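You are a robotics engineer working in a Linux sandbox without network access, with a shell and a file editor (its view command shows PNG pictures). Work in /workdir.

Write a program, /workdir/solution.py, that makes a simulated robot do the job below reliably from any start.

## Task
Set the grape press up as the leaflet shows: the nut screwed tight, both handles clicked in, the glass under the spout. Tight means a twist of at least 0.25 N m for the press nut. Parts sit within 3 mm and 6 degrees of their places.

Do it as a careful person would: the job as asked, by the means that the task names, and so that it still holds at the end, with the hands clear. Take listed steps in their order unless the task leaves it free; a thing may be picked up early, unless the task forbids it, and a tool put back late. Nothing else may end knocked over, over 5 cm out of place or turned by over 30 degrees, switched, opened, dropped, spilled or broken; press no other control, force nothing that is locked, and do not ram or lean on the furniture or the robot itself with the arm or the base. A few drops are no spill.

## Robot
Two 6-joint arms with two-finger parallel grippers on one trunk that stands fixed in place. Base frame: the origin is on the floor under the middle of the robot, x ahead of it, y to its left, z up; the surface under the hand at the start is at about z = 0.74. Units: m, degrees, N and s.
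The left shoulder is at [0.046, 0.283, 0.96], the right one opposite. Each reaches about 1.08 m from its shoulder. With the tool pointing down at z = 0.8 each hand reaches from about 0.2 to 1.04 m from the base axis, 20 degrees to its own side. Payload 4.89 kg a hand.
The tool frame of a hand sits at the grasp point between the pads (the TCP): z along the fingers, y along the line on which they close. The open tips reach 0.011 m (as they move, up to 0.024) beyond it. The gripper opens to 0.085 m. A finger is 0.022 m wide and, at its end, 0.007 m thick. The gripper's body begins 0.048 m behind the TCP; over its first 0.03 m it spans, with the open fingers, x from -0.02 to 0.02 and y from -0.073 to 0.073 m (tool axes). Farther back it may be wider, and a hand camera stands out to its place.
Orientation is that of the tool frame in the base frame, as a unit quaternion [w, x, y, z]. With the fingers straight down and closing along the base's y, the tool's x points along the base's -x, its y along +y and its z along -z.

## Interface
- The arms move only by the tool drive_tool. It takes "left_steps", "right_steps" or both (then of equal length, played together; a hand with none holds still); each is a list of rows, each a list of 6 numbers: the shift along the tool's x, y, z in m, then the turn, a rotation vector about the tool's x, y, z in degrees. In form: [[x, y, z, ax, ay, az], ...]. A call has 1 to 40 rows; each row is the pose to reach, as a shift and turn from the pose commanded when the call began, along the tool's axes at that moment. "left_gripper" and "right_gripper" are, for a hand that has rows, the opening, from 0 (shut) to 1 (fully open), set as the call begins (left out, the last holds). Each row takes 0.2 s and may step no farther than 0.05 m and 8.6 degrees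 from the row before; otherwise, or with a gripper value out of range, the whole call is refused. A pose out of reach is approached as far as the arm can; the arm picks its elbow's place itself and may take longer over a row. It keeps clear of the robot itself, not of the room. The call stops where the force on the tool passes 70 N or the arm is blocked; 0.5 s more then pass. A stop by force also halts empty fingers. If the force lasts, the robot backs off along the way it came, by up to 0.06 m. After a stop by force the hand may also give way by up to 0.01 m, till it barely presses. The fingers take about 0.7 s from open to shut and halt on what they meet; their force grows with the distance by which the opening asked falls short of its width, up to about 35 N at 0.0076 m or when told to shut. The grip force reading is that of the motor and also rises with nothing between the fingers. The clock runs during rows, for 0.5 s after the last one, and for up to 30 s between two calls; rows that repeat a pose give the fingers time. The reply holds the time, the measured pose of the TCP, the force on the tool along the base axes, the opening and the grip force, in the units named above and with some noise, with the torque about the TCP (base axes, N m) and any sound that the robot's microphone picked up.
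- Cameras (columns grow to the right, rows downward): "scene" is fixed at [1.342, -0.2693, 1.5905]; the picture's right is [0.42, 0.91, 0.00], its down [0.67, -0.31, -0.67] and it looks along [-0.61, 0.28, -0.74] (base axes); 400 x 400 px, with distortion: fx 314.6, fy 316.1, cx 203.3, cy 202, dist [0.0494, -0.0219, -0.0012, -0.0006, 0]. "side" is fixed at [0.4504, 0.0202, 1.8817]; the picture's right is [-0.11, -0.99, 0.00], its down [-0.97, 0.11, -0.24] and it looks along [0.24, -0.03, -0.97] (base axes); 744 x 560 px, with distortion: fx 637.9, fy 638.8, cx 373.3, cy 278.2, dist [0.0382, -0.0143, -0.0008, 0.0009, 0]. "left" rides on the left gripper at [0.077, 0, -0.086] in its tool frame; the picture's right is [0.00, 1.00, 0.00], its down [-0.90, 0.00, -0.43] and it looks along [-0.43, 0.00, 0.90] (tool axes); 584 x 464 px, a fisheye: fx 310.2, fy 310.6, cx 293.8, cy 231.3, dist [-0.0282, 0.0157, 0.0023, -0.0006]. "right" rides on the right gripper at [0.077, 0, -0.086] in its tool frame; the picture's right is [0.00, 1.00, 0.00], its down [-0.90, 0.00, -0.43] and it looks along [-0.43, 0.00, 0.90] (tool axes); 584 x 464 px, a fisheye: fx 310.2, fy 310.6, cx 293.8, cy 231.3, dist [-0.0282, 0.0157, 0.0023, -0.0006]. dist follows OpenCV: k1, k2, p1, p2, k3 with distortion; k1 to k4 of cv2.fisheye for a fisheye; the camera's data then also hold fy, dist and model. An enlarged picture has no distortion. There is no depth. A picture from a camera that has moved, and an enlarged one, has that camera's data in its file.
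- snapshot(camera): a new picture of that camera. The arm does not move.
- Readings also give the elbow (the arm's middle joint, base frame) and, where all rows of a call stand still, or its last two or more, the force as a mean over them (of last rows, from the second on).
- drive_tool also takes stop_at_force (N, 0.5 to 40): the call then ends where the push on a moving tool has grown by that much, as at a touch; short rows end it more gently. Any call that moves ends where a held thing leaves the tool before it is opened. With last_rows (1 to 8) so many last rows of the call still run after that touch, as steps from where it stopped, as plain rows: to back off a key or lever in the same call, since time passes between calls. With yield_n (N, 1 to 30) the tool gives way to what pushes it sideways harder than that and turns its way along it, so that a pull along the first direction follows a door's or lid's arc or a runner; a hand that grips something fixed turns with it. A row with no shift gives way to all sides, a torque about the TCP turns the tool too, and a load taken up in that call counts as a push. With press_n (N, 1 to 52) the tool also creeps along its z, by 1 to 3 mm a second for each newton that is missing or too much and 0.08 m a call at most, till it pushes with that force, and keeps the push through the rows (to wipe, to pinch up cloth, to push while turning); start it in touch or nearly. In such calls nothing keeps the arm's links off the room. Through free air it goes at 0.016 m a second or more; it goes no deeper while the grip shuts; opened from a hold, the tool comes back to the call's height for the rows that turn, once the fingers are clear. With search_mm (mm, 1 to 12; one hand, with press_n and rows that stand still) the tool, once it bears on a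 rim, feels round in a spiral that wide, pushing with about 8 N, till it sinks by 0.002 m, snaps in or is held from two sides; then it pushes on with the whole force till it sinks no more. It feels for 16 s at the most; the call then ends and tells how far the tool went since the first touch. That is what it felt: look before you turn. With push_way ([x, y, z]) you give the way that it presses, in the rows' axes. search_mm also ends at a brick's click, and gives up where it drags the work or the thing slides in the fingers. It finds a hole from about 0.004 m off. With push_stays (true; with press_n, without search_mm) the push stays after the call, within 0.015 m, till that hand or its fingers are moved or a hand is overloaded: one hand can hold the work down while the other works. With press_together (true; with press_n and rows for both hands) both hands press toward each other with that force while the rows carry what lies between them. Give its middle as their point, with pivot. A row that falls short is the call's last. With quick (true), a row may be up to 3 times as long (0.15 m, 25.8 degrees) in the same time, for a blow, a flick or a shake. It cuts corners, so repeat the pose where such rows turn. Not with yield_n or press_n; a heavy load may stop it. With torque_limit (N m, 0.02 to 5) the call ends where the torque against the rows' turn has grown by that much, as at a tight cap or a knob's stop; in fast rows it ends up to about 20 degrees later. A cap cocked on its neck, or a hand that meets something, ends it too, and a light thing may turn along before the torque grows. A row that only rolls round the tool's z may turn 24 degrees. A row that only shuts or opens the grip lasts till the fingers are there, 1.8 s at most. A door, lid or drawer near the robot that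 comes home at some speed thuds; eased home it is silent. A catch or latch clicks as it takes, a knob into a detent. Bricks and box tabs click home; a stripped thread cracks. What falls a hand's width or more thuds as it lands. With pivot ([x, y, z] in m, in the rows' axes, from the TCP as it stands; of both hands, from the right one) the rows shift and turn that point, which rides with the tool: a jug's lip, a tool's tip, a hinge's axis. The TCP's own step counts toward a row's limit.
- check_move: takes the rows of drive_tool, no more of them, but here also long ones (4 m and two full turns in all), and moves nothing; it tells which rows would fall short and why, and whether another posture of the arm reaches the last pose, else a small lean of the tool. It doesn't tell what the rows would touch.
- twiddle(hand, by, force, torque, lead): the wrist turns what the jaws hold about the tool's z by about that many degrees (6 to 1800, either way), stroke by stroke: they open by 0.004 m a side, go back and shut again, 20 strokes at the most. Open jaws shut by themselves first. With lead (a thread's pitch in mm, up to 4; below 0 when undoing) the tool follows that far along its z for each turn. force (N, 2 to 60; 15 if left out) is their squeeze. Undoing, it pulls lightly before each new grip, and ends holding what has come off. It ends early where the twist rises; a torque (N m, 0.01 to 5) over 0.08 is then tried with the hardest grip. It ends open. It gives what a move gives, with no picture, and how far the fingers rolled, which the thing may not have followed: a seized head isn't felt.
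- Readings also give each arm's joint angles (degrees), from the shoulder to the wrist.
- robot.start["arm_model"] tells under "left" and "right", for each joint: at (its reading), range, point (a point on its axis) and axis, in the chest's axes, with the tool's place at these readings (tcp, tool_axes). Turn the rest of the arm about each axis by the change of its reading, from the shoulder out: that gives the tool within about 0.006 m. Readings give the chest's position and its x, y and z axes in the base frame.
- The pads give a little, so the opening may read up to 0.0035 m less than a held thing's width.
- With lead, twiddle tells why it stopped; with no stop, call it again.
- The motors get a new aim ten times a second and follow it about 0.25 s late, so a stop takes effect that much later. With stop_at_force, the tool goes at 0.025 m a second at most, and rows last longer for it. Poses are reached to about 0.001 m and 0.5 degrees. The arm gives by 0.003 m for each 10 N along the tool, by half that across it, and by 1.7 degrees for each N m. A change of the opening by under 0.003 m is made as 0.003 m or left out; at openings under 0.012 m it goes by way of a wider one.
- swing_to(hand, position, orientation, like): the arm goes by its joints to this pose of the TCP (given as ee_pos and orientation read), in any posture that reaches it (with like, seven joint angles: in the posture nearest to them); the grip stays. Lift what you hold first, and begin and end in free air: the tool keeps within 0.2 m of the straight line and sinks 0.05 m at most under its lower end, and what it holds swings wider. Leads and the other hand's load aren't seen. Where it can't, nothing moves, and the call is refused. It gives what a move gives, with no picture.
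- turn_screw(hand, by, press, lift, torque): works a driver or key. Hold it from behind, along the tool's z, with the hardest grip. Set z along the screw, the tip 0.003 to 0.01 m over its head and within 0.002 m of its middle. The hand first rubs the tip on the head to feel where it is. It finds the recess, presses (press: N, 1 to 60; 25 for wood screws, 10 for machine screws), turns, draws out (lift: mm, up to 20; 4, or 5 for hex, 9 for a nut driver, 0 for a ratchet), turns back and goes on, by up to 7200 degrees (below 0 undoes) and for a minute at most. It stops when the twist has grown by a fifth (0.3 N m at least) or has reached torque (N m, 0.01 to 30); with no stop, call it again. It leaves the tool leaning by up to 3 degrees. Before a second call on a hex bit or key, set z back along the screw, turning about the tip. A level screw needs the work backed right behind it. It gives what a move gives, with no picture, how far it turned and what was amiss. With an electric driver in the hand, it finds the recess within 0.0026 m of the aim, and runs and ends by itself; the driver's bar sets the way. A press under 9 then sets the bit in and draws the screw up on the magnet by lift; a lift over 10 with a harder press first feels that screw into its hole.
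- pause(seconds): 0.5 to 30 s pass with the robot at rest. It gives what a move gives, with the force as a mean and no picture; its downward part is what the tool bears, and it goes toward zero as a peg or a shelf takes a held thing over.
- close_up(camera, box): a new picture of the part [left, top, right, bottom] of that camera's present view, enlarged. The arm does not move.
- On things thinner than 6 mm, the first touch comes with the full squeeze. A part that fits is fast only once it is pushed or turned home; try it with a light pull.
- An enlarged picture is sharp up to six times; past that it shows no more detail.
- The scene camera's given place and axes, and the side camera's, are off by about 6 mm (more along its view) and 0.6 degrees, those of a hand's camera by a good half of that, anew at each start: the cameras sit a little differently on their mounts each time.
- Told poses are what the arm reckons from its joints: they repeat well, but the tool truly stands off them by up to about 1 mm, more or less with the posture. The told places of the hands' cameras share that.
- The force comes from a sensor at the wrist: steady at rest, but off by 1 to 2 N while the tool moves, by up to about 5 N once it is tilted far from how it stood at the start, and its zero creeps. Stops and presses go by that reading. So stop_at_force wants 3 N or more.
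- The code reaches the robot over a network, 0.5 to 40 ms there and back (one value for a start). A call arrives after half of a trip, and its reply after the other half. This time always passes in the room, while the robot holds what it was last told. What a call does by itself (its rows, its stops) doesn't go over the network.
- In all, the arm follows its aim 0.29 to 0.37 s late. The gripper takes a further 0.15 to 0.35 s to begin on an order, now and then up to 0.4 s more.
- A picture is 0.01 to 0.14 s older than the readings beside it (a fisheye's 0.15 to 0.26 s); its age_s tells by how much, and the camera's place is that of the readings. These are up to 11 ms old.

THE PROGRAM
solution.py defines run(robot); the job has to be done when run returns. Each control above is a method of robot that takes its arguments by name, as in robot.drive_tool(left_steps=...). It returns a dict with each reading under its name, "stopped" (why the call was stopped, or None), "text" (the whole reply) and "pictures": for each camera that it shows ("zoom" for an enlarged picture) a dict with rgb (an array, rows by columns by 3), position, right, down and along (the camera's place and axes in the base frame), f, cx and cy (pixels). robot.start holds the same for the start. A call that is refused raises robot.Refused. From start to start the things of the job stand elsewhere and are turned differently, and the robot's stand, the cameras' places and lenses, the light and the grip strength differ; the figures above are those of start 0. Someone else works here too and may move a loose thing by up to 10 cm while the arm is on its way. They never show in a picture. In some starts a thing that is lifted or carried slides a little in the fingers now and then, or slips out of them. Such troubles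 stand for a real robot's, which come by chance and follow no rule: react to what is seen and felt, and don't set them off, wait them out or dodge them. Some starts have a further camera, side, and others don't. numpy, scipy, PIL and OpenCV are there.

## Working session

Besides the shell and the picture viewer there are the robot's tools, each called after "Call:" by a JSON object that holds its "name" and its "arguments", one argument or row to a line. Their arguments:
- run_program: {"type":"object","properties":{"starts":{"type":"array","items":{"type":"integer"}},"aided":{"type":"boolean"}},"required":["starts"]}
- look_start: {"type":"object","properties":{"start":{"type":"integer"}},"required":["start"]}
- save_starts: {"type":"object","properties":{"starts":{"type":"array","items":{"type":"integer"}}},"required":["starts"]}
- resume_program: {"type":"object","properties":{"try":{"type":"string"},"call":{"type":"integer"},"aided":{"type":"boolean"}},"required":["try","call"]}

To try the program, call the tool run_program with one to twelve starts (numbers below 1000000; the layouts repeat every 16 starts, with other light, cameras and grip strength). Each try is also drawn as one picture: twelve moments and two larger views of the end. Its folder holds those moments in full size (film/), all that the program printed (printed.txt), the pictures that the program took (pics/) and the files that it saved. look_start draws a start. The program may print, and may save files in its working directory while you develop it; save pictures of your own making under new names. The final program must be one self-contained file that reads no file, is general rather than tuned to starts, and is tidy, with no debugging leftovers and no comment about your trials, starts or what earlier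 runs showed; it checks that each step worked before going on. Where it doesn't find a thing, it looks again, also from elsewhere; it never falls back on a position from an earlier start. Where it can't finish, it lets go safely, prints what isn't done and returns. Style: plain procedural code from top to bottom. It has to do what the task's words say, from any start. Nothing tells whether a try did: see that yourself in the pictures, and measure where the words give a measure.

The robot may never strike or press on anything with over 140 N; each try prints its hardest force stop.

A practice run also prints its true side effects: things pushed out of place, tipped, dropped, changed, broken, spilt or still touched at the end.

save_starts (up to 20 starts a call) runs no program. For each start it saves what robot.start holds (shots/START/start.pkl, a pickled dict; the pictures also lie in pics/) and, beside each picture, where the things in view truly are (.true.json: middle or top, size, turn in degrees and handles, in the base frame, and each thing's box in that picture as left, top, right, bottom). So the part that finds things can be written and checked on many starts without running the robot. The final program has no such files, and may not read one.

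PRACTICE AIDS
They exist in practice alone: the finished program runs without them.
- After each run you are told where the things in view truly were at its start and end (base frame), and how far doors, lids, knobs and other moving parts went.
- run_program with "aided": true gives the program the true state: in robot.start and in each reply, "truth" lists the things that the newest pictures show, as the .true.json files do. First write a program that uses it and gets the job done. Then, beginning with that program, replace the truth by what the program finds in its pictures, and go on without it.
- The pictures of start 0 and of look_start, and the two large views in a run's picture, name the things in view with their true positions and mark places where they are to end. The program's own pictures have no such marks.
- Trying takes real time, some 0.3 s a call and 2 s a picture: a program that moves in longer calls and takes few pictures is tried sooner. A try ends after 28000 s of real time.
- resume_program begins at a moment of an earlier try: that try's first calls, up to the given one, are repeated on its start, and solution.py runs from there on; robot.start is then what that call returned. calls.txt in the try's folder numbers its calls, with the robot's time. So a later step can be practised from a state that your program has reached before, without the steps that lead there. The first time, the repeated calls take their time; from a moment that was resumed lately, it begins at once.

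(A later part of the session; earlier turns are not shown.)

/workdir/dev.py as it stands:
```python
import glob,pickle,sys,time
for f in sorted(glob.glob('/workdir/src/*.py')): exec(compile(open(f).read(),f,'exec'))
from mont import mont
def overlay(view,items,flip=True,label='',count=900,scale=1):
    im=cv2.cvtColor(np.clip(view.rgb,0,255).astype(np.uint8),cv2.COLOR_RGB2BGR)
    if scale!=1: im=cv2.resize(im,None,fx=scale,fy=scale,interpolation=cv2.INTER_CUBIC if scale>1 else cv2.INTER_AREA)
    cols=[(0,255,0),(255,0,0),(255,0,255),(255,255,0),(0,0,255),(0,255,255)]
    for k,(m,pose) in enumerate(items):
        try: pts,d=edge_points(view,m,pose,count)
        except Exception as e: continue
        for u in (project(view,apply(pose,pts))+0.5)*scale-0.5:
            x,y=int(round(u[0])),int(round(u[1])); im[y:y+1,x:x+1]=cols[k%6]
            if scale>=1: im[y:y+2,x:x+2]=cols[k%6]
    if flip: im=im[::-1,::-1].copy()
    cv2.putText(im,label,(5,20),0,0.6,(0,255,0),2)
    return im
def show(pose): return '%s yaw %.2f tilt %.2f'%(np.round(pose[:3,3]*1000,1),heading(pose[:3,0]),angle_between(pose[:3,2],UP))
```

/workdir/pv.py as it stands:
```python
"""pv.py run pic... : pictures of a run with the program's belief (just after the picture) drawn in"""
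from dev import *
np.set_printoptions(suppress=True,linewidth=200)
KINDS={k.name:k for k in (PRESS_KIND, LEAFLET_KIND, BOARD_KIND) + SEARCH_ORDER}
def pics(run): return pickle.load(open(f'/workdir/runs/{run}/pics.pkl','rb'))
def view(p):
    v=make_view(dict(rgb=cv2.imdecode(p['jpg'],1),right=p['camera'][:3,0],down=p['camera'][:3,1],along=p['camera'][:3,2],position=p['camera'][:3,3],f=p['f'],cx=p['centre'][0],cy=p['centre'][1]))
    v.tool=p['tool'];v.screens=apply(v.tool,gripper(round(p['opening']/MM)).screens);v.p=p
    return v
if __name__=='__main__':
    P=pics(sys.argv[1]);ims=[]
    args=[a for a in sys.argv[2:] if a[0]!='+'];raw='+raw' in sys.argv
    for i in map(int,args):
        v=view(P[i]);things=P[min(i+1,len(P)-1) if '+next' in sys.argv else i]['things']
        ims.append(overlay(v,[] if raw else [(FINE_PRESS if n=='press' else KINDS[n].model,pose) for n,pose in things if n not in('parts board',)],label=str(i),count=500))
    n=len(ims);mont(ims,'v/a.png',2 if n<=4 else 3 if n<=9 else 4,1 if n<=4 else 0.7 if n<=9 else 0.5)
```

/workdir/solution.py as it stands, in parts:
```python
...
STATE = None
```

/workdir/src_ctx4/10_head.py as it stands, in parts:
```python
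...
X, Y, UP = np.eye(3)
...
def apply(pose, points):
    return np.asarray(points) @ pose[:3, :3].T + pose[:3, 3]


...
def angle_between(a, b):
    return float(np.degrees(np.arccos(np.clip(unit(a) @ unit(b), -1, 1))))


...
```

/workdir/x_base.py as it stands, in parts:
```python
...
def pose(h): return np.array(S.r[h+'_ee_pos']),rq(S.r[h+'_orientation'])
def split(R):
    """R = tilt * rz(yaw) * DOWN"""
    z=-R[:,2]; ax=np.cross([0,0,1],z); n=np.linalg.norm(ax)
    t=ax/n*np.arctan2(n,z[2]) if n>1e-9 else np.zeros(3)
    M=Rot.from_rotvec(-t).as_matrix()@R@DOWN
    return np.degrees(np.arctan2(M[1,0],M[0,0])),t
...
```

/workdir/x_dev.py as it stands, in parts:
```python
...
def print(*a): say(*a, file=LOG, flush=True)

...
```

Call:
{"name": "run_program", "arguments": {
  "starts": [16,17,18,19,20,21,22,23],
  "aided": true
}}

```text
start 16: the program ran to its end; ended at 1128 s after 535 calls; force stops 0; side effects: none; picture: runs/019_start16/film.png
truly, at the start (base frame, m): grape press middle [0.666, -0.011, 0.853], turned 177.0 degrees; half round board middle [0.611, 0.258, 0.759], turned 96.0 degrees; half round board middle [0.622, -0.211, 0.764], turned -40.0 degrees; notched block middle [0.823, 0.386, 0.761], turned 0.0 degrees; notched block middle [0.761, -0.249, 0.761], turned 66.0 degrees; notched block middle [0.819, 0.333, 0.761], turned -172.0 degrees; notched block middle [0.908, -0.163, 0.761], turned 131.0 degrees; thrust plate middle [0.635, 0.381, 0.761], turned -88.0 degrees; brass grate middle [0.78, -0.352, 0.771], turned -90.0 degrees; tasting glass middle [0.618, -0.375, 0.773], turned -168.0 degrees; press nut middle [0.857, -0.39, 0.764], turned -173.0 degrees; press handle middle [0.919, 0.285, 0.761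], turned 116.0 degrees; press handle middle [0.88, 0.233, 0.761], turned 163.0 degrees; pale press parts board middle [0.785, 0.278, 0.754], turned -89.0 degrees; dark press parts board middle [0.78, -0.282, 0.752], turned -90.0 degrees
truly, at the end (base frame, m): grape press middle [0.666, -0.011, 0.853], turned 177.0 degrees; half round board middle [0.702, 0.017, 0.884], turned -2.0 degrees; half round board middle [0.699, -0.043, 0.884], turned 177.0 degrees; notched block middle [0.699, -0.04, 0.915], turned -3.0 degrees; notched block middle [0.674, -0.011, 0.902], turned 86.0 degrees; notched block middle [0.702, 0.014, 0.915], turned 176.0 degrees; notched block middle [0.728, -0.015, 0.902], turned -94.0 degrees; thrust plate middle [0.701, -0.013, 0.934], turned -113.0 degrees; brass grate middle [0.61, -0.007, 0.837], turned -3.0 degrees; tasting glass middle [0.569, -0.005, 0.78], turned -148.0 degrees; press nut middle [0.701, -0.013, 0.956], turned 123.0 degrees; press handle middle [0.675, 0.027, 0.979], turned 70.0 degrees; press handle middle [0.727, -0.053, 0.979], turned 160.0 degrees
truly, parts that move: blue gift box right inner wall turns from 90 (shut) to 0 (open) degrees: 0 at the start, 0 to 0 on the way, 0 at the end
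open 0

start 17: the program ran to its end; ended at 238 s after 107 calls; force stops 0; side effects: none; picture: runs/019_start17/film.png
truly, at the start (base frame, m): grape press middle [0.657, -0.058, 0.853], turned -178.0 degrees; half round board middle [0.625, 0.206, 0.766], turned -103.0 degrees; half round board middle [0.544, -0.263, 0.754], turned 128.0 degrees; notched block middle [0.705, 0.177, 0.761], turned -90.0 degrees; notched block middle [0.681, -0.272, 0.761], turned -118.0 degrees; notched block middle [0.809, 0.186, 0.761], turned 38.0 degrees; notched block middle [0.854, -0.267, 0.761], turned -133.0 degrees; thrust plate middle [0.656, 0.339, 0.762], turned 142.0 degrees; brass grate middle [0.737, -0.401, 0.771], turned -96.0 degrees; tasting glass middle [0.652, -0.393, 0.778], turned -96.0 degrees; press nut middle [0.825, -0.417, 0.764], turned 2.0 degrees; press handle middle [0.883, 0.3, 0.756], turned -11.0 degrees; press handle middle [0.796, 0.301, 0.761], turned -136.0 degrees; dark press parts board middle [0.743, -0.332, 0.752], turned -96.0 degrees; pale press parts board middle [0.73, 0.232, 0.754], turned -90.0 degrees
truly, at the end (base frame, m): grape press middle [0.657, -0.058, 0.853], turned -178.0 degrees; half round board middle [0.625, 0.206, 0.766], turned -103.0 degrees; half round board middle [0.544, -0.263, 0.754], turned 128.0 degrees; notched block middle [0.705, 0.177, 0.761], turned -90.0 degrees; notched block middle [0.681, -0.272, 0.761], turned -118.0 degrees; notched block middle [0.809, 0.186, 0.761], turned 38.0 degrees; notched block middle [0.854, -0.267, 0.761], turned -133.0 degrees; thrust plate middle [0.656, 0.339, 0.762], turned 142.0 degrees; brass grate middle [0.6, -0.06, 0.837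], turned 2.0 degrees; tasting glass middle [0.652, -0.393, 0.778], turned -96.0 degrees; press nut middle [0.825, -0.417, 0.764], turned 2.0 degrees; press handle middle [0.883, 0.3, 0.756], turned -11.0 degrees; press handle middle [0.796, 0.301, 0.761], turned -136.0 degrees
open 12

start 18: the program ran to its end; ended at 4892 s after 1852 calls; force stops 0; side effects: none; picture: runs/019_start18/film.png
truly, at the start (base frame, m): grape press middle [0.647, 0.052, 0.853], turned -1.0 degrees; half round board middle [0.497, 0.238, 0.76], turned 46.0 degrees; half round board middle [0.561, -0.135, 0.766], turned -168.0 degrees; notched block middle [0.81, 0.28, 0.761], turned 48.0 degrees; notched block middle [0.803, -0.204, 0.761], turned 92.0 degrees; notched block middle [0.795, 0.4, 0.761], turned 136.0 degrees; notched block middle [0.716, -0.213, 0.761], turned 91.0 degrees; thrust plate middle [0.543, 0.393, 0.762], turned 166.0 degrees; brass grate middle [0.662, -0.299, 0.771], turned -93.0 degrees; tasting glass middle [0.526, -0.31, 0.778], turned -156.0 degrees; press nut middle [0.799, -0.327, 0.764], turned 25.0 degrees; press handle middle [0.691, 0.28, 0.761], turned 165.0 degrees; press handle middle [0.745, 0.252, 0.761], turned -169.0 degrees; pale press parts board middle [0.68, 0.332, 0.754], turned -90.0 degrees; dark press parts board middle [0.665, -0.229, 0.752], turned -93.0 degrees
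truly, at the end (base frame, m): grape press middle [0.647, 0.053, 0.853], turned -1.0 degrees; half round board middle [0.609, 0.023, 0.884], turned 178.0 degrees; half round board middle [0.614, 0.083, 0.884], turned -2.0 degrees; notched block middle [0.584, 0.054, 0.902], turned -96.0 degrees; notched block middle [0.614, 0.079, 0.915], turned -6.0 degrees; notched block middle [0.607, 0.026, 0.915], turned 174.0 degrees; notched block middle [0.638, 0.052, 0.902], turned 84.0 degrees; thrust plate middle [0.61, 0.053, 0.934], turned 99.0 degrees; brass grate middle [0.704, 0.052, 0.837], turned -1.0 degrees; tasting glass middle [0.526, -0.31, 0.778], turned -156.0 degrees; press nut middle [0.611, 0.053, 0.956], turned -5.0 degrees; press handle middle [0.691, 0.28, 0.762], turned 165.0 degrees; press handle middle [0.708, 0.255, 0.762], turned -5.0 degrees; pale press parts board middle [0.68, 0.332, 0.754], turned -90.0 degrees
truly, parts that move: blue gift box back wall turns from 90 (shut) to 0 (open) degrees: -0 at the start, -0 to -0 on the way, -0 at the end; blue gift box lid turns from 90 (shut) to 0 (open) degrees: -0 at the start, -0 to -0 on the way, -0 at the end; blue gift box left lid wing turns from 90 (shut) to 0 (open) degrees: 0 at the start, 0 to 0 on the way, 0 at the end; blue gift box left back ear turns from 90 (shut) to 0 (open) degrees: 0 at the start, 0 to 0 on the way, 0 at the end; blue gift box left wall top turns from 90 (shut) to 0 (open) degrees: 0 at the start, 0 to 0 on the way, 0 at the end
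open 4

start 19: the program ran to its end; ended at 1590 s after 683 calls; force stops 0; side effects: none; picture: runs/019_start19/film.png
truly, at the start (base frame, m): grape press middle [0.63, 0.1, 0.853], turned -90.0 degrees; half round board middle [0.491, 0.363, 0.766], turned -19.0 degrees; half round board middle [0.442, -0.081, 0.754], turned 87.0 degrees; notched block middle [0.62, 0.342, 0.761], turned 73.0 degrees; notched block middle [0.587, -0.093, 0.761], turned -166.0 degrees; notched block middle [0.765, 0.329, 0.761], turned 60.0 degrees; notched block middle [0.726, -0.269, 0.761], turned 157.0 degrees; thrust plate middle [0.517, 0.471, 0.762], turned 115.0 degrees; brass grate middle [0.63, -0.252, 0.771], turned -90.0 degrees; tasting glass middle [0.532, -0.308, 0.778], turned -72.0 degrees; press nut middle [0.76, -0.14, 0.764], turned -115.0 degrees; press handle middle [0.687, 0.314, 0.761], turned 109.0 degrees; press handle middle [0.698, 0.391, 0.761], turned -166.0 degrees; dark press parts board middle [0.63, -0.182, 0.752], turned -90.0 degrees; pale press parts board middle [0.63, 0.382, 0.754], turned -90.0 degrees
truly, at the end (base frame, m): grape press middle [0.63, 0.1, 0.853], turned -90.0 degrees; half round board middle [0.661, 0.134, 0.884], turned -90.0 degrees; half round board middle [0.6, 0.134, 0.884], turned 90.0 degrees; notched block middle [0.631, 0.108, 0.902], turned 0.0 degrees; notched block middle [0.63, 0.162, 0.902], turned 180.0 degrees; notched block middle [0.656, 0.135, 0.915], turned -90.0 degrees; notched block middle [0.604, 0.134, 0.915], turned -90.0 degrees; thrust plate middle [0.63, 0.134, 0.934], turned 85.0 degrees; brass grate middle [0.63, 0.043, 0.837], turned -90.0 degrees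; tasting glass middle [0.532, -0.308, 0.778], turned -72.0 degrees; press nut middle [0.63, 0.135, 0.956], turned -139.0 degrees; press handle middle [0.594, 0.103, 0.979], turned 139.0 degrees; press handle middle [0.698, 0.391, 0.761], turned -166.0 degrees; pale press parts board middle [0.63, 0.382, 0.754], turned -90.0 degrees
truly, parts that move: blue gift box left back ear turns from 90 (shut) to 0 (open) degrees: 0 at the start, 0 to 0 on the way, 0 at the end; blue gift box left lid wing turns from 90 (shut) to 0 (open) degrees: 0 at the start, 0 to 0 on the way, 0 at the end
open 2

start 20: the program ran to its end; ended at 1238 s after 580 calls; force stops 0; side effects: none; picture: runs/019_start20/film.png
truly, at the start (base frame, m): grape press middle [0.78, 0.0, 0.853], turned -90.0 degrees; half round board middle [0.637, 0.224, 0.766], turned -114.0 degrees; half round board middle [0.659, -0.242, 0.766], turned 30.0 degrees; notched block middle [0.845, 0.401, 0.761], turned 47.0 degrees; notched block middle [0.753, -0.235, 0.761], turned -89.0 degrees; notched block middle [0.852, 0.23, 0.761], turned 59.0 degrees; notched block middle [0.834, -0.208, 0.761], turned 151.0 degrees; thrust plate middle [0.592, 0.373, 0.757], turned 98.0 degrees; brass grate middle [0.779, -0.36, 0.771], turned -89.0 degrees; tasting glass middle [0.617, -0.407, 0.773], turned -28.0 degrees; press nut middle [0.934, -0.353, 0.762], turned 141.0 degrees; press handle middle [0.798, 0.316, 0.761], turned 111.0 degrees; press handle middle [0.783, 0.264, 0.761], turned 172.0 degrees; pale press parts board middle [0.768, 0.295, 0.754], turned -91.0 degrees; dark press parts board middle [0.778, -0.29, 0.752], turned -89.0 degrees
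truly, at the end (base frame, m): grape press middle [0.78, 0.0, 0.853], turned -90.0 degrees; half round board middle [0.811, 0.035, 0.884], turned -91.0 degrees; half round board middle [0.749, 0.034, 0.884], turned 90.0 degrees; notched block middle [0.753, 0.035, 0.915], turned -90.0 degrees; notched block middle [0.807, 0.034, 0.915], turned -90.0 degrees; notched block middle [0.779, 0.008, 0.902], turned 0.0 degrees; notched block middle [0.78, 0.061, 0.902], turned 179.0 degrees; thrust plate middle [0.779, 0.035, 0.934], turned 69.0 degrees; brass grate middle [0.78, -0.058, 0.837], turned 90.0 degrees; tasting glass middle [0.78, -0.098, 0.78], turned 79.0 degrees; press nut middle [0.78, 0.035, 0.956], turned -144.0 degrees; press handle middle [0.819, 0.063, 0.979], turned 136.0 degrees; press handle middle [0.741, 0.007, 0.979], turned 161.0 degrees
open 0

start 21: the program ran to its end; ended at 1170 s after 542 calls; force stops 0; side effects: none; picture: runs/019_start21/film.png
truly, at the start (base frame, m): grape press middle [0.764, -0.055, 0.853], turned -90.0 degrees; half round board middle [0.574, 0.122, 0.762], turned -77.0 degrees; half round board middle [0.571, -0.224, 0.764], turned 2.0 degrees; notched block middle [0.86, 0.341, 0.761], turned -89.0 degrees; notched block middle [0.773, -0.337, 0.761], turned 179.0 degrees; notched block middle [0.867, 0.18, 0.761], turned 72.0 degrees; notched block middle [0.737, -0.253, 0.761], turned -90.0 degrees; thrust plate middle [0.594, 0.37, 0.76], turned -134.0 degrees; brass grate middle [0.73, -0.402, 0.771], turned -90.0 degrees; tasting glass middle [0.653, -0.436, 0.778], turned 101.0 degrees; press nut middle [0.848, -0.283, 0.764], turned -7.0 degrees; press handle middle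 [0.671, 0.241, 0.761], turned -168.0 degrees; press handle middle [0.674, 0.127, 0.761], turned 85.0 degrees; pale press parts board middle [0.739, 0.239, 0.754], turned -93.0 degrees; dark press parts board middle [0.73, -0.332, 0.752], turned -90.0 degrees
truly, at the end (base frame, m): grape press middle [0.764, -0.055, 0.853], turned -90.0 degrees; half round board middle [0.734, -0.02, 0.884], turned 90.0 degrees; half round board middle [0.794, -0.02, 0.884], turned -90.0 degrees; notched block middle [0.736, -0.02, 0.915], turned 90.0 degrees; notched block middle [0.791, -0.021, 0.915], turned -90.0 degrees; notched block middle [0.764, -0.048, 0.902], turned -1.0 degrees; notched block middle [0.764, 0.006, 0.902], turned 179.0 degrees; thrust plate middle [0.763, -0.02, 0.934], turned -174.0 degrees; brass grate middle [0.764, -0.113, 0.837], turned 90.0 degrees; tasting glass middle [0.763, -0.154, 0.78], turned -146.0 degrees; press nut middle [0.764, -0.02, 0.956], turned 65.0 degrees; press handle middle [0.784, 0.023, 0.979], turned 143.0 degrees; press handle middle [0.744, -0.064, 0.979], turned 179.0 degrees
truly, parts that move: blue gift box back wall turns from 90 (shut) to 0 (open) degrees: -0 at the start, -0 to -0 on the way, -0 at the end; blue gift box right front ear turns from 90 (shut) to 0 (open) degrees: -0 at the start, -0 to -0 on the way, -0 at the end; blue gift box left inner wall turns from 90 (shut) to 0 (open) degrees: 0 at the start, 0 to 0 on the way, 0 at the end; blue gift box left wall top turns from 90 (shut) to 0 (open) degrees: 0 at the start, 0 to 0 on the way, 0 at the end; blue gift box lid turns from 90 (shut) to 0 (open) degrees: -0 at the start, -0 to -0 on the way, -0 at the end; blue gift box left lid wing turns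 from 90 (shut) to 0 (open) degrees: 0 at the start, 0 to 0 on the way, 0 at the end; blue gift box left back ear turns from 90 (shut) to 0 (open) degrees: 0 at the start, 0 to 0 on the way, 0 at the end
open 0

start 22: the program ran to its end; ended at 2862 s after 1724 calls; force stops 0; side effects: none; picture: runs/019_start22/film.png
truly, at the start (base frame, m): grape press middle [0.73, 0.1, 0.853], turned -90.0 degrees; half round board middle [0.621, 0.336, 0.766], turned -91.0 degrees; half round board middle [0.607, -0.129, 0.766], turned -147.0 degrees; notched block middle [0.816, 0.47, 0.761], turned 145.0 degrees; notched block middle [0.707, -0.18, 0.761], turned 75.0 degrees; notched block middle [0.885, 0.295, 0.749], turned -101.0 degrees; notched block middle [0.854, -0.109, 0.761], turned 131.0 degrees; thrust plate middle [0.619, 0.469, 0.762], turned -115.0 degrees; brass grate middle [0.737, -0.262, 0.771], turned -90.0 degrees; tasting glass middle [0.603, -0.26, 0.778], turned 37.0 degrees; press nut middle [0.9, -0.243, 0.758], turned -68.0 degrees; press handle middle [0.795, 0.37, 0.761], turned 89.0 degrees; press handle middle [0.822, 0.318, 0.761], turned 76.0 degrees; pale press parts board middle [0.721, 0.392, 0.754], turned -91.0 degrees; dark press parts board middle [0.737, -0.192, 0.752], turned -90.0 degrees
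truly, at the end (base frame, m): grape press middle [0.73, 0.1, 0.853], turned -90.0 degrees; half round board middle [0.76, 0.137, 0.884], turned -89.0 degrees; half round board middle [0.699, 0.137, 0.884], turned 90.0 degrees; notched block middle [0.759, 0.137, 0.92], turned -91.0 degrees; notched block middle [0.73, 0.159, 0.902], turned -1.0 degrees; notched block middle [0.885, 0.295, 0.749], turned -101.0 degrees; notched block middle [0.73, 0.119, 0.902], turned -179.0 degrees; thrust plate middle [0.619, 0.469, 0.762], turned -115.0 degrees; brass grate middle [0.73, 0.043, 0.837], turned -90.0 degrees; tasting glass middle [0.603, -0.26, 0.778], turned 37.0 degrees; press nut middle [0.9, -0.243, 0.757], turned -68.0 degrees; press handle middle [0.795, 0.37, 0.761], turned 89.0 degrees; press handle middle [0.822, 0.318, 0.761], turned 76.0 degrees; pale press parts board middle [0.721, 0.392, 0.754], turned -91.0 degrees
open 10

start 23: the program ran to its end; ended at 1236 s after 547 calls; force stops 0; side effects: none; picture: runs/019_start23/film.png
truly, at the start (base frame, m): grape press middle [0.687, -0.034, 0.853], turned -177.0 degrees; half round board middle [0.638, 0.2, 0.766], turned -149.0 degrees; half round board middle [0.634, -0.312, 0.766], turned 123.0 degrees; notched block middle [0.749, 0.215, 0.761], turned 83.0 degrees; notched block middle [0.885, -0.454, 0.761], turned -117.0 degrees; notched block middle [0.864, 0.097, 0.76], turned -86.0 degrees; notched block middle [0.879, -0.244, 0.761], turned 96.0 degrees; thrust plate middle [0.631, 0.337, 0.761], turned 141.0 degrees; brass grate middle [0.749, -0.412, 0.771], turned -87.0 degrees; tasting glass middle [0.638, -0.459, 0.778], turned -22.0 degrees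; press nut middle [0.758, -0.244, 0.764], turned -94.0 degrees; press handle middle [0.885, 0.234, 0.761], turned 77.0 degrees; press handle middle [0.909, 0.168, 0.761], turned 155.0 degrees; pale press parts board middle [0.78, 0.232, 0.754], turned -90.0 degrees; dark press parts board middle [0.745, -0.342, 0.752], turned -87.0 degrees
truly, at the end (base frame, m): grape press middle [0.687, -0.035, 0.853], turned -177.0 degrees; half round board middle [0.719, -0.002, 0.884], turned 3.0 degrees; half round board middle [0.723, -0.063, 0.884], turned -177.0 degrees; notched block middle [0.75, -0.031, 0.902], turned -88.0 degrees; notched block middle [0.722, -0.006, 0.915], turned -176.0 degrees; notched block middle [0.696, -0.035, 0.902], turned 94.0 degrees; notched block middle [0.725, -0.059, 0.915], turned -176.0 degrees; thrust plate middle [0.722, -0.033, 0.934], turned 127.0 degrees; brass grate middle [0.63, -0.038, 0.837], turned 3.0 degrees; tasting glass middle [0.638, -0.459, 0.778], turned -22.0 degrees; press nut middle [0.722, -0.033, 0.956], turned 155.0 degrees; press handle middle [0.885, 0.234, 0.762], turned 77.0 degrees; press handle middle [0.765, -0.053, 0.979], turned 156.0 degrees
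open 2
```

```bash
cd /workdir && cat > lg.py <<'E'
import sys,re
for r in sys.argv[1:]:
    L=open(f'runs/{r}/log.txt').read().split('\n');print('=====',r)
    pic=''
    for l in L:
        m=re.match(r'   \(pic (\d+)',l)
        if m: pic=m.group(1)
        if l.startswith(('Setback','The ','Not done','Traceback','put down','search')) or 'SLID' in l or 'Error' in l or 'heard' in l and 'snap' not in l: print(pic,l[:170])
    print([l for l in L if l.startswith('== STATE')][-1])
E
python lg.py 019_start{16,17,18,19,20,21,23} | cut -c1-190
```

```text
===== 019_start16
32 in hand [0.0 0.1 0.0 0.1 -0.2 0.1] 0.55 [-3.1 -0.0 1.8 0.1 -2.7 0.0] 0.73 1.7 SLID
35 search -1.9
76 Setback: the notched block has moved
== STATE open0 call 515 t 1095.9 real 829 cpu 69
===== 019_start17
35 search 3.0
36 in hand [0.0 -0.0 0.0 -0.0 0.5 -0.2] 0.48 [0.9 0.2 -2.6 0.3 -3.4 0.1] 0.61 1.7 SLID [-4.0 -0.2 4.5 -0.0 -4.8 0.5] 0.67 2.4 [-4.0 -0.2 4.7 -0.0 -4.6 0.1] 0.68 2.3
38 in hand [-0.1 -0.1 -0.0 0.1 -0.8 0.3] 0.34 [1.1 0.1 1.8 -0.0 1.8 -0.2] 0.53 2.1 SLID [-0.8 -0.2 4.7 0.2 -1.9 0.4] 0.66 2.7 SLID [-1.4 -0.2 5.2 0.2 -3.0 0.0] 0.69 3.2
41 search 6.2
41 Setback: the grate doesn't go in
41 Setback: there is no room for the grate
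41 Setback: there is no room for the grate
41 Setback: there is no room for the grate
41 Setback: there is no room for the grate
41 Setback: there is no room for the grate
41 Setback: there is no room for the grate
41 Setback: there is no room for the grate
41 Setback: there is no room for the grate
41 Setback: there is no room for the grate
41 Setback: there is no room for the grate
41 Setback: there is no room for the grate
41 Not done: the grate isn't in its place.
41 Not done: the half round board isn't in its place.
41 Not done: the half round board isn't in its place.
41 Not done: the notched block isn't in its place.
41 Not done: the notched block isn't in its place.
41 Not done: the notched block isn't in its place.
41 Not done: the notched block isn't in its place.
41 Not done: the thrust plate isn't in its place.
41 Not done: the nut isn't in its place.
41 Not done: the handle isn't in its place.
41 Not done: the handle isn't in its place.
41 Not done: the glass isn't in its place.
== STATE setback12 call 102 t 228.4 real 245 cpu 36
===== 019_start18
32 in hand [0.1 0.1 0.0 0.1 0.3 -0.2] 0.65 [-1.4 0.1 0.5 0.1 -1.3 -0.2] 0.77 1.0 SLID
35 search -0.3
50 in hand [0.0 -0.4 0.0 -0.2 -0.4 -0.4] 0.56 [0.7 -0.7 0.6 0.3 -0.8 -0.3] 0.85 1.0 SLID
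59 in hand [0.1 0.2 0.0 0.0 -0.1 -0.1] 0.75 [0.2 0.3 1.9 0.0 -1.6 0.2] 0.93 1.4 SLID
67    [175 drive_tool: stopped in row 9 (left hand): the held thing left the tool | ['heard: thud']]
67 Setback: the notched block has slipped out of the fingers
75 put down notched block [594.3 261.9 799.4] yaw -0.9 tilt 89.7
79 in hand [-0.1 0.1 -0.0 0.0 0.5 -0.3] 0.7 [-2.0 0.1 0.7 -0.1 -0.6 -0.3] 0.82 1.9 SLID
97 in hand [0.1 -0.1 0.0 0.0 0.1 0.2] 0.48 [0.6 -0.2 2.1 0.0 -2.3 0.1] 0.88 2.4 SLID
105    [281 drive_tool: stopped in row 11 (left hand): the held thing left the tool | ['heard: thud']]
105 Setback: the thrust plate has slipped out of the fingers
112 Setback: the thrust plate has slipped out of the fingers
119 Setback: the thrust plate has moved
135    [355 drive_tool: stopped in row 9 (right hand): the held thing left the tool | ['heard: thud']]
135 Setback: the nut has slipped out of the fingers
150 Setback: the nut isn't tight
163 Setback: the nut isn't tight
172 Setback: the nut isn't tight
181 Setback: the nut isn't tight
190 Setback: the nut isn't tight
199 Setback: the nut isn't tight
208 Setback: the nut isn't tight
208 Not done: the nut isn't in its place.
208 Not done: the handle isn't in its place.
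208 Not done: the handle isn't in its place.
208 Not done: the glass isn't in its place.
== STATE setback12 call 1850 t 4885.1 real 4003 cpu 107
===== 019_start19
34 in hand [0.0 -0.1 0.0 0.1 -0.0 -0.0] 0.52 [-1.9 0.2 1.2 -0.2 -1.5 -0.3] 0.75 1.1 SLID
35 search -1.6
158 Setback: there is no way to hold the handle
164 Setback: there is no way to hold the handle
170 Setback: there is no way to hold the handle
176 Setback: there is no way to hold the handle
182 Setback: there is no way to hold the handle
188 Setback: there is no way to hold the handle
194 Setback: there is no way to hold the handle
200 Setback: there is no way to hold the handle
206 Setback: there is no way to hold the handle
212 Setback: there is no way to hold the handle
218 Setback: there is no way to hold the handle
224 Setback: there is no way to hold the handle
224 Not done: the handle isn't in its place.
224 Not done: the glass isn't in its place.
== STATE setback12 call 682 t 1588.4 real 1177 cpu 205
===== 019_start20
34 in hand [0.0 -0.0 0.0 0.1 0.1 0.2] 0.53 [-1.5 0.0 0.4 -0.0 -1.7 0.0] 0.77 1.1 SLID
35 search -1.8
41 The grate isn't in its place.
41 Setback: the grate has to be set again
51 search -0.7
77 in hand [-0.0 -0.0 0.0 -0.0 0.2 0.0] 0.68 [-2.1 0.0 1.6 0.1 -1.5 0.1] 0.92 1.6 SLID
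142 in hand [-0.1 0.0 -0.0 0.0 1.0 0.2] 0.51 [-0.1 0.0 0.4 -0.0 2.7 -0.1] 0.68 1.0 SLID [-0.2 0.0 0.5 -0.0 2.7 -0.1] 0.69 1.0 [-0.2 0.0 0.5 -0.0 2.7 -0.1] 0.69 1.0
== STATE open0 call 560 t 1205.4 real 901 cpu 71
===== 019_start21
40 Setback: the half round board has moved
57 in hand [-0.1 -0.0 -0.0 0.4 0.6 0.5] 0.7 [-0.6 -0.0 -0.3 0.7 1.5 0.5] 0.83 1.1 SLID
78 search -1.1
86 in hand [0.0 -0.1 0.0 -0.0 0.1 0.0] 0.69 [-1.4 -0.2 0.6 0.0 -0.4 -0.1] 0.9 1.0 [-1.5 -0.2 0.7 0.0 -0.5 -0.1] 0.9 1.0 SLID
93 in hand [0.1 0.2 0.0 0.0 -0.7 0.0] 0.69 [0.6 0.2 1.7 0.0 1.4 0.0] 0.83 2.2 SLID
== STATE open0 call 522 t 1137.0 real 829 cpu 71
===== 019_start23
70 in hand [-0.0 -0.1 -0.0 0.0 -0.0 0.0] 0.56 [-0.8 0.0 0.1 0.0 1.0 -0.1] 0.77 1.2 SLID
86 in hand [-0.1 -0.2 -0.1 -0.1 -0.3 0.4] 0.79 [-2.0 -0.2 2.4 -0.1 -2.4 0.2] 0.93 1.9 SLID
89 search -0.9
124 Setback: there is no free way for the left arm
129 Setback: the fingers didn't get round the handle
132 Setback: the fingers didn't get round the handle
135 Setback: the fingers didn't get round the handle
138 Setback: the fingers didn't get round the handle
141 Setback: the fingers didn't get round the handle
144 Setback: the fingers didn't get round the handle
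147 Setback: the fingers didn't get round the handle
150 Setback: the fingers didn't get round the handle
153 Setback: the fingers didn't get round the handle
156 Setback: the fingers didn't get round the handle
159 Setback: the fingers didn't get round the handle
159 Not done: the handle isn't in its place.
159 Not done: the glass isn't in its place.
== STATE setback12 call 545 t 1230.2 real 885 cpu 86
```

```bash
cd /workdir && for s in 16 17 20 23; do echo == $s; awk '/STATE bearings/{f=1} f{print} /STATE open11|Setback: the grate/{if(f)exit}' runs/019_start$s/log.txt | cut -c1-200; done
```

```text
== 16
== STATE bearings call 64 t 115.3 real 165 cpu 33
   (pic 29 call 66 t=144) 
   (pic 30 call 68 t=149) 
refit grate [ 779.9 -352.   753.3] yaw 89.9 tilt 0.6 0.54 [0.46 0.61]
holds right 11 10
plan 10 0.34 0.0 [[-1.0, 0.0, 0.0, 0.0], [0.0, 1.0, 0.0, 0.0], [0.0, 0.0, -1.0, 0.048]]
   (pic 31 call 71 t=158) 
before taking [-0.0 -0.2 -1.1 -0.6 0.1 -0.2] 0.53
grip 0.018 -0.1 40.9 [-0.1  0.3  0.8]
   (pic 32 call 76 t=170) TRUE held off (tool axes) [0.6 0.3 0.5] tilt 0 (thought 0)
in hand [0.0 0.1 0.0 0.1 -0.2 0.1] 0.55 [-3.1 -0.0 1.8 0.1 -2.7 0.0] 0.73 1.7 SLID
   (pic 33 call 77 t=170) TRUE held off (tool axes) [ 2.8  0.3 -1.3] tilt 0 (thought 3)
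press [0.4 0.0 -0.3 -0.0 -0.0 0.1] [0.69]
   (pic 34 call 80 t=177) TRUE held off (tool axes) [ 1.7  0.3 -2. ] tilt 3 (thought 0)
in hand [-0.0 -0.0 0.0 0.1 -0.1 0.0] 0.76 [-0.4 -0.2 0.7 0.3 0.1 0.2] 0.77 0.2
   (pic 35 call 81 t=177) TRUE held off (tool axes) [ 1.7  0.3 -2. ] tilt 3 (thought 0)
press [0.2 -0.1 0.1 -0.0 -0.0 -0.0] [0.67]
touch 16.2 [ 0.1 -0.3  0.7]
   [84 drive_tool: stopped in row 2 (right hand): it sank and bears again, or is held from two sides | ['the right tool went since the first touch: [0.0015, 0.0007, -0.018]']]
search -1.9
   (pic 36 call 88 t=191) 
   (pic 37 call 90 t=195) 
press [-0.4 0.1 0.3 0.0 -0.1 0.1] [0.67 0.56]
refit grate [609.2  -7.6 817.2] yaw -3.0 tilt 2.2 0.6 [0.55 0.61]
SITS grate [-1.1 -0.4 -1.1] 2.3
== STATE open11 call 90 t 194.8 real 210 cpu 35
== 17
== STATE bearings call 64 t 115.5 real 162 cpu 34
   (pic 29 call 66 t=144) 
   (pic 30 call 68 t=150) 
refit grate [ 736.5 -400.7  753.6] yaw 82.4 tilt 0.3 0.54 [0.49 0.58]
holds right 11 10
plan 10 0.35 0.0 [[-1.0, 0.0, 0.0, 0.0], [0.0, 1.0, 0.0, 0.0], [0.0, 0.0, -1.0, 0.048]]
   (pic 31 call 71 t=159) 
before taking [-0.6 -0.7 -0.8 -1.6 1.5 1.6] 0.59
grip 0.0181 0.0 41.9 [-0.5 -0.4  0. ]
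   (pic 32 call 76 t=171) TRUE held off (tool axes) [-0.8 -0.6  1.2] tilt 2 (thought 0)
in hand [0.1 0.1 0.0 -0.0 -0.2 0.2] 0.62 [-0.9 -0.1 2.0 -0.0 0.5 0.3] 0.76 0.3 [-1.1 -0.1 2.2 -0.0 0.6 0.3] 0.76 0.3 [-2.0 -0.1 3.0 0.0 -0.8 0.4] 0.75 0.3
   (pic 33 call 77 t=171) TRUE held off (tool axes) [-1.  -0.7  1.2] tilt 2 (thought 0)
press [-0.2 -0.1 -0.0 0.0 -0.0 0.1] [0.71]
   (pic 34 call 80 t=179) TRUE held off (tool axes) [-0.6 -0.4  1.4] tilt 2 (thought 0)
in hand [0.0 0.0 0.0 -0.0 0.0 0.1] 0.62 [-1.5 -0.2 1.8 -0.0 -0.8 0.2] 0.72 0.4 [-2.2 -0.3 3.1 0.1 -0.7 0.3] 0.75 0.4 [-5.0 -0.2 9.1 -0.0 2.2 0.2] 0.74 0.9
   (pic 35 call 81 t=179) TRUE held off (tool axes) [-0.6 -0.4  1.4] tilt 2 (thought 0)
press [0.3 -0.2 0.4 -0.0 0.0 0.1] [0.63]
touch 3.6 [-0.2 -0.2  0.3]
   [84 drive_tool: stopped in row 2 (right hand): it sank and bears again, or is held from two sides | ['the right tool went since the first touch: [-0.0035, 0.0012, -0.0005]']]
search 3.0
   (pic 36 call 87 t=196) TRUE held off (tool axes) [-1.8  0.2  3.4] tilt 3 (thought 0)
in hand [0.0 -0.0 0.0 -0.0 0.5 -0.2] 0.48 [0.9 0.2 -2.6 0.3 -3.4 0.1] 0.61 1.7 SLID [-4.0 -0.2 4.5 -0.0 -4.8 0.5] 0.67 2.4 [-4.0 -0.2 4.7 -0.0 -4.6 0.1] 0.68 2.3
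   (pic 37 call 88 t=196) TRUE held off (tool axes) [-3.8 -0.2  6. ] tilt 3 (thought 3)
press [-0.0 -0.0 -0.2 0.0 -0.0 -0.0] [0.7]
   (pic 38 call 93 t=207) TRUE held off (tool axes) [-3.8 -0.7 11.2] tilt 1 (thought 0)
in hand [-0.1 -0.1 -0.0 0.1 -0.8 0.3] 0.34 [1.1 0.1 1.8 -0.0 1.8 -0.2] 0.53 2.1 SLID [-0.8 -0.2 4.7 0.2 -1.9 0.4] 0.66 2.7 SLID [-1.4 -0.2 5.2 0.2 -3.0 0.0] 0.69 3.2
   (pic 39 call 94 t=207) TRUE held off (tool axes) [-3.6 -0.6  6.4] tilt 1 (thought 2)
press [-0.0 0.1 0.1 0.0 -0.0 0.1] [0.69]
   (pic 40 call 97 t=214) TRUE held off (tool axes) [-3.7 -0.9  6. ] tilt 3 (thought 0)
in hand [0.1 0.1 0.1 0.0 -0.6 -0.3] 0.65 [-0.1 0.0 0.6 0.1 -0.3 -0.5] 0.64 0.2 [-1.8 -0.2 3.3 0.0 -0.0 0.2] 0.64 0.4 [-3.1 -0.5 6.2 -0.0 1.1 -0.4] 0.69 0.8
   (pic 41 call 98 t=214) TRUE held off (tool axes) [-3.9 -0.9  5.9] tilt 3 (thought 0)
press [0.3 -0.0 0.0 0.0 0.0 -0.0] [0.65]
touch 6.8 [-1.5 -1.2 -1.6]
   [101 drive_tool: stopped in row 2 (right hand): it sank and bears again, or is held from two sides | ['the right tool went since the first touch: [-0.003, -0.0013, 0.0001]']]
search 6.2
Setback: the grate doesn't go in
== 20
== STATE bearings call 65 t 112.3 real 161 cpu 34
   (pic 29 call 67 t=142) 
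   (pic 30 call 69 t=147) 
refit grate [ 779.  -359.9  751.4] yaw 89.9 tilt 1.1 0.52 [0.44 0.62]
holds right 11 10
plan 10 0.27 0.0 [[-1.0, 0.0, 0.0, 0.0], [0.0, 1.0, 0.0, 0.0], [0.0, 0.0, -1.0, 0.048]]
   (pic 31 call 72 t=156) 
before taking [0.8 -1.0 0.4 -1.6 -1.1 0.8] 0.61
grip 0.018 0.0 27.2 [-0.1  0.1  0.6]
   (pic 32 call 78 t=170) TRUE held off (tool axes) [ 1.  -0.1  0.1] tilt 2 (thought 0)
in hand [0.1 -0.0 0.1 0.1 0.4 0.5] 0.72 [-1.2 0.1 0.3 -0.1 -1.3 0.3] 0.74 1.0
   (pic 33 call 79 t=170) TRUE held off (tool axes) [ 1.1 -0.1  0. ] tilt 2 (thought 1)
press [0.1 0.5 0.0 0.1 -0.0 -0.0] [0.74]
   (pic 34 call 82 t=178) TRUE held off (tool axes) [ 0.3  0.3 -0.5] tilt 1 (thought 0)
in hand [0.0 -0.0 0.0 0.1 0.1 0.2] 0.53 [-1.5 0.0 0.4 -0.0 -1.7 0.0] 0.77 1.1 SLID
   (pic 35 call 83 t=178) TRUE held off (tool axes) [ 1.2  0.3 -0.9] tilt 1 (thought 2)
press [-0.0 -0.2 -0.0 0.0 -0.0 0.1] [0.67]
touch 17.0 [-0.2  0.2  0.4]
   [86 drive_tool: stopped in row 2 (right hand): it sank and bears again, or is held from two sides | ['the right tool went since the first touch: [0.0005, -0.0046, -0.0186]']]
search -1.8
   (pic 36 call 90 t=195) 
   (pic 37 call 92 t=199) 
press [0.1 0.1 -0.1 0.0 0.0 -0.1] [0.72 0.6 ]
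refit grate [780.2 -65.5 817.6] yaw 92.5 tilt 5.0 0.58 [0.56 0.6 ]
SITS grate [ 6.5  0.8 -0.9] 5.8
   (pic 38 call 94 t=204) 
   (pic 39 call 96 t=208) 
   (pic 40 call 98 t=212) 
   (pic 41 call 100 t=215) 
press [-0.1 0.1 -0.1 -0.1 0.0 -0.0] [0.48 0.61 0.69 0.7 ]
refit grate [780.4 -67.2 818.8] yaw 89.8 tilt 8.2 0.58 [0.45 0.55 0.61 0.62]
SITS grate [7.3 0.9 0.1] 8.3
The grate isn't in its place.
Setback: the grate has to be set again
== 23
== STATE bearings call 64 t 117.1 real 163 cpu 33
   (pic 29 call 66 t=145) 
   (pic 30 call 68 t=151) 
refit grate [ 748.8 -412.1  753.2] yaw 92.8 tilt 0.6 0.52 [0.47 0.56]
holds right 11 10
plan 10 0.37 0.0 [[1.0, -0.0, 0.0, 0.0], [-0.0, -1.0, 0.0, 0.0], [0.0, -0.0, -1.0, 0.048]]
   (pic 31 call 71 t=159) 
before taking [0.1 -0.0 -0.6 -0.9 0.0 0.5] 0.58
grip 0.0179 -0.1 36.8 [-0.5  0.4  0.6]
   (pic 32 call 76 t=171) TRUE held off (tool axes) [-0.7  0.1  0.9] tilt 1 (thought 0)
in hand [-0.1 -0.0 -0.0 0.1 0.1 0.1] 0.66 [-2.3 0.0 1.5 0.2 -2.1 0.1] 0.77 0.9 [-2.6 0.0 2.1 0.2 -2.0 0.2] 0.76 0.9 [-2.6 0.0 2.1 0.2 -2.0 0.2] 0.75 0.9
   (pic 33 call 77 t=171) TRUE held off (tool axes) [-0.6  0.1  1. ] tilt 1 (thought 0)
press [0.2 -0.0 -0.2 -0.0 -0.0 0.2] [0.73]
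   (pic 34 call 80 t=178) TRUE held off (tool axes) [ 0.2 -0.   0.7] tilt 1 (thought 0)
in hand [-0.1 -0.0 -0.0 0.1 -0.1 0.2] 0.56 [-2.3 0.2 1.9 -0.1 -2.1 0.0] 0.75 0.8 [-2.6 0.2 2.3 -0.1 -2.0 -0.1] 0.73 0.8 [-4.3 -0.1 5.3 0.1 -1.1 0.1] 0.74 0.6
   (pic 35 call 81 t=178) TRUE held off (tool axes) [ 0.3 -0.   0.7] tilt 1 (thought 0)
press [0.2 0.3 0.0 0.0 0.0 -0.0] [0.68]
touch 0.3 [-0.1 -0.2  0.7]
   (pic 36 call 87 t=191) 
   (pic 37 call 89 t=194) 
press [-0.0 -0.3 0.3 -0.0 -0.0 -0.1] [0.71 0.55]
refit grate [630.2 -37.5 818. ] yaw -177.0 tilt 3.3 0.64 [0.62 0.64]
SITS grate [ 0.4  0.3 -0.7] 3.3
== STATE open11 call 89 t 194.5 real 205 cpu 35
```

```bash
cd /workdir && OMP_NUM_THREADS=1 python pv.py 019_start17 31 32 34 36 +next
```

```text
(no output)
```

View /workdir/v/a.png

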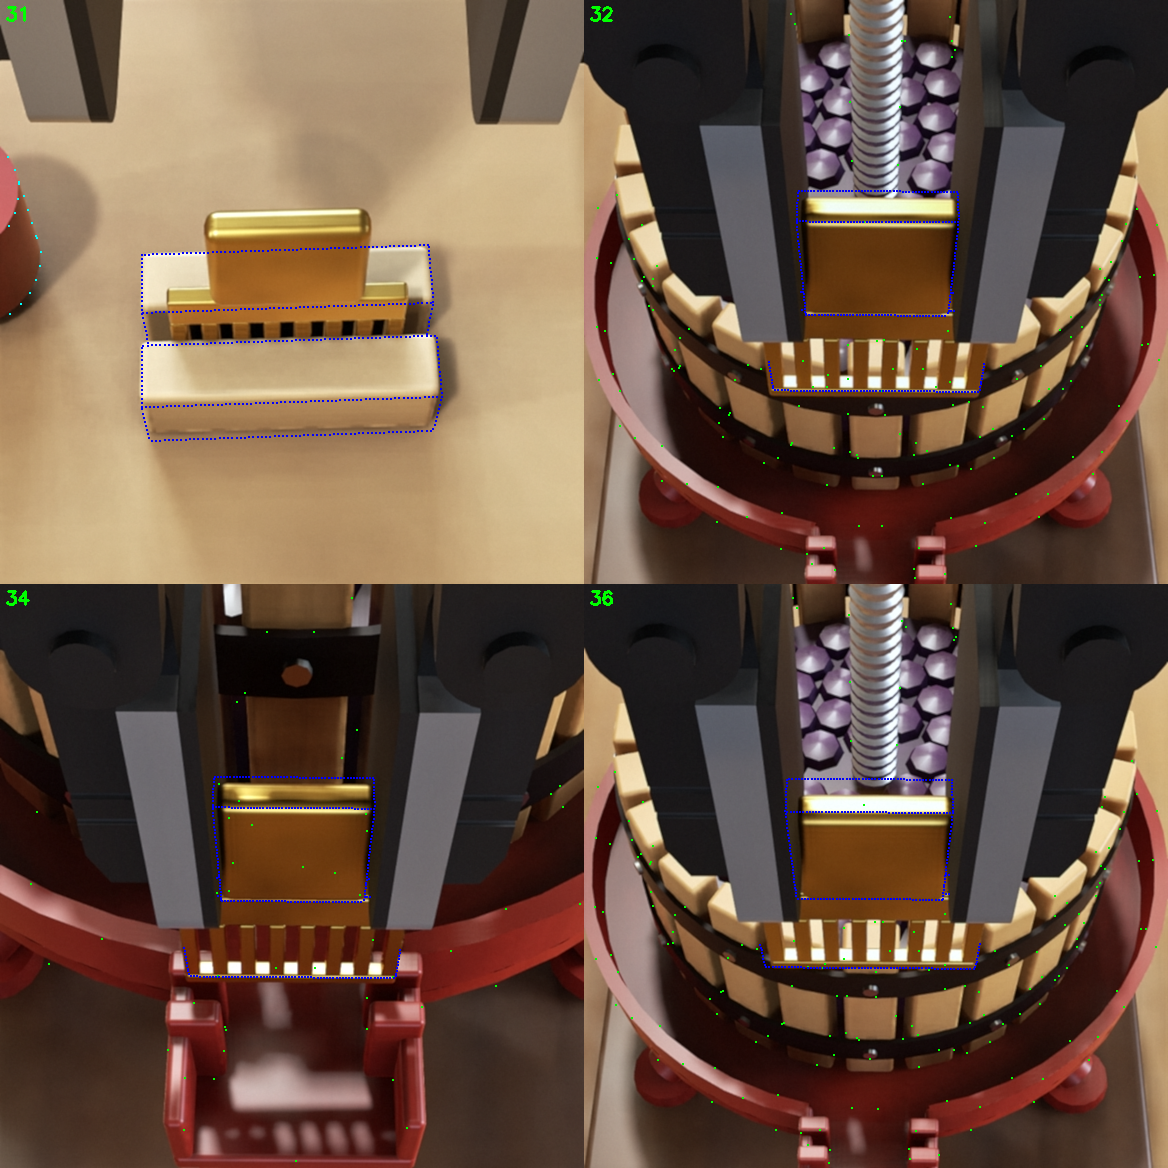

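```bash
cd /workdir && cat > h1.py <<'E'
from pv import *
import os
out=[]
for run in sys.argv[1:]:
    P=pics(run);seq=[];rows=[]
    for i,p in enumerate(P):
        if p['held'] and p['truth']:
            if not seq or not P[i-1]['held']: seq=[p['grasp']];rows.append([run[4:],p['held'][:6],i,[]])
            k=KINDS[p['held']];pose=p['tool']@seq[0];c=apply(pose,k.model.middle)
            t=min(p['truth'],key=lambda t:np.linalg.norm(c-t['centre']))
            rows[-1][3].append((*((t['centre']-c)*1000),t['tilt']-angle_between(pose[:3,2],UP), *((t['centre']-c)@p['tool'][:3,:3]*1000),angle_between(p['tool'][:3,2],-UP)))
    for r in rows:
        a=np.array(r[3]);first=a[:2].mean(0);last=a[2:4].mean(0) if len(a)>2 else first
        if max(np.abs(first[:3]).max(),np.abs(last[:3]).max())>1.5 or max(abs(first[3]),abs(last[3]))>2.4:
            print(*r[:3],'world dz %.1f %.1f'%(first[2],last[2]),'tool',first[4:7].round(1),last[4:7].round(1),'tilt %.0f %.0f'%(first[3],last[3]),'pitch %.0f'%first[7])
    print(run,len(rows))
E
OMP_NUM_THREADS=1 python h1.py 019_start{16,17,18,19,20,21,22,23}
```

```text
019_start16 12
019_start17 1
start18 nut 143 world dz 1.1 1.9 tool [-1.3 -0.3 -1.1] [-0.4 -0.4 -1.9] tilt 180 180 pitch 0
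019_start18 10
019_start19 10
start20 grate 48 world dz -0.2 -0.7 tool [ 0.8 -0.   0.2] [0.8 0.4 0.7] tilt 3 3 pitch 0
start20 nut 120 world dz -1.6 -1.6 tool [ 0.9 -0.4  1.3] [0.8 0.2 1.4] tilt 1 1 pitch 24
start20 handle 142 world dz -0.5 -1.0 tool [ 0.2 -0.8  1.4] [-0.4  0.   1.4] tilt 3 -3 pitch 60
019_start20 13
start21 notche 75 world dz 1.8 1.4 tool [-0.6 -0.3 -1.8] [-0.8 -0.7 -1.4] tilt -0 -0 pitch 0
start21 notche 93 world dz -1.4 -0.7 tool [1.6 0.1 1.4] [1.3 0.6 0.7] tilt 2 -0 pitch 0
start21 handle 137 world dz -1.6 -1.5 tool [0.5 0.8 2.3] [0.4 0.2 2.3] tilt 1 1 pitch 60
019_start21 12
start22 notche 61 world dz 1.0 1.6 tool [ 0.  -0.5 -1. ] [ 0.  -0.1 -1.6] tilt -0 0 pitch 0
start22 notche 70 world dz 1.5 2.2 tool [ 0.1  0.  -1.5] [-0.6 -0.5 -2.2] tilt 1 0 pitch 15
start22 notche 155 world dz -2.3 -2.3 tool [-0.1  1.1  2.3] [-0.4  1.4  2.3] tilt 90 86 pitch 0
019_start22 8
019_start23 10
```

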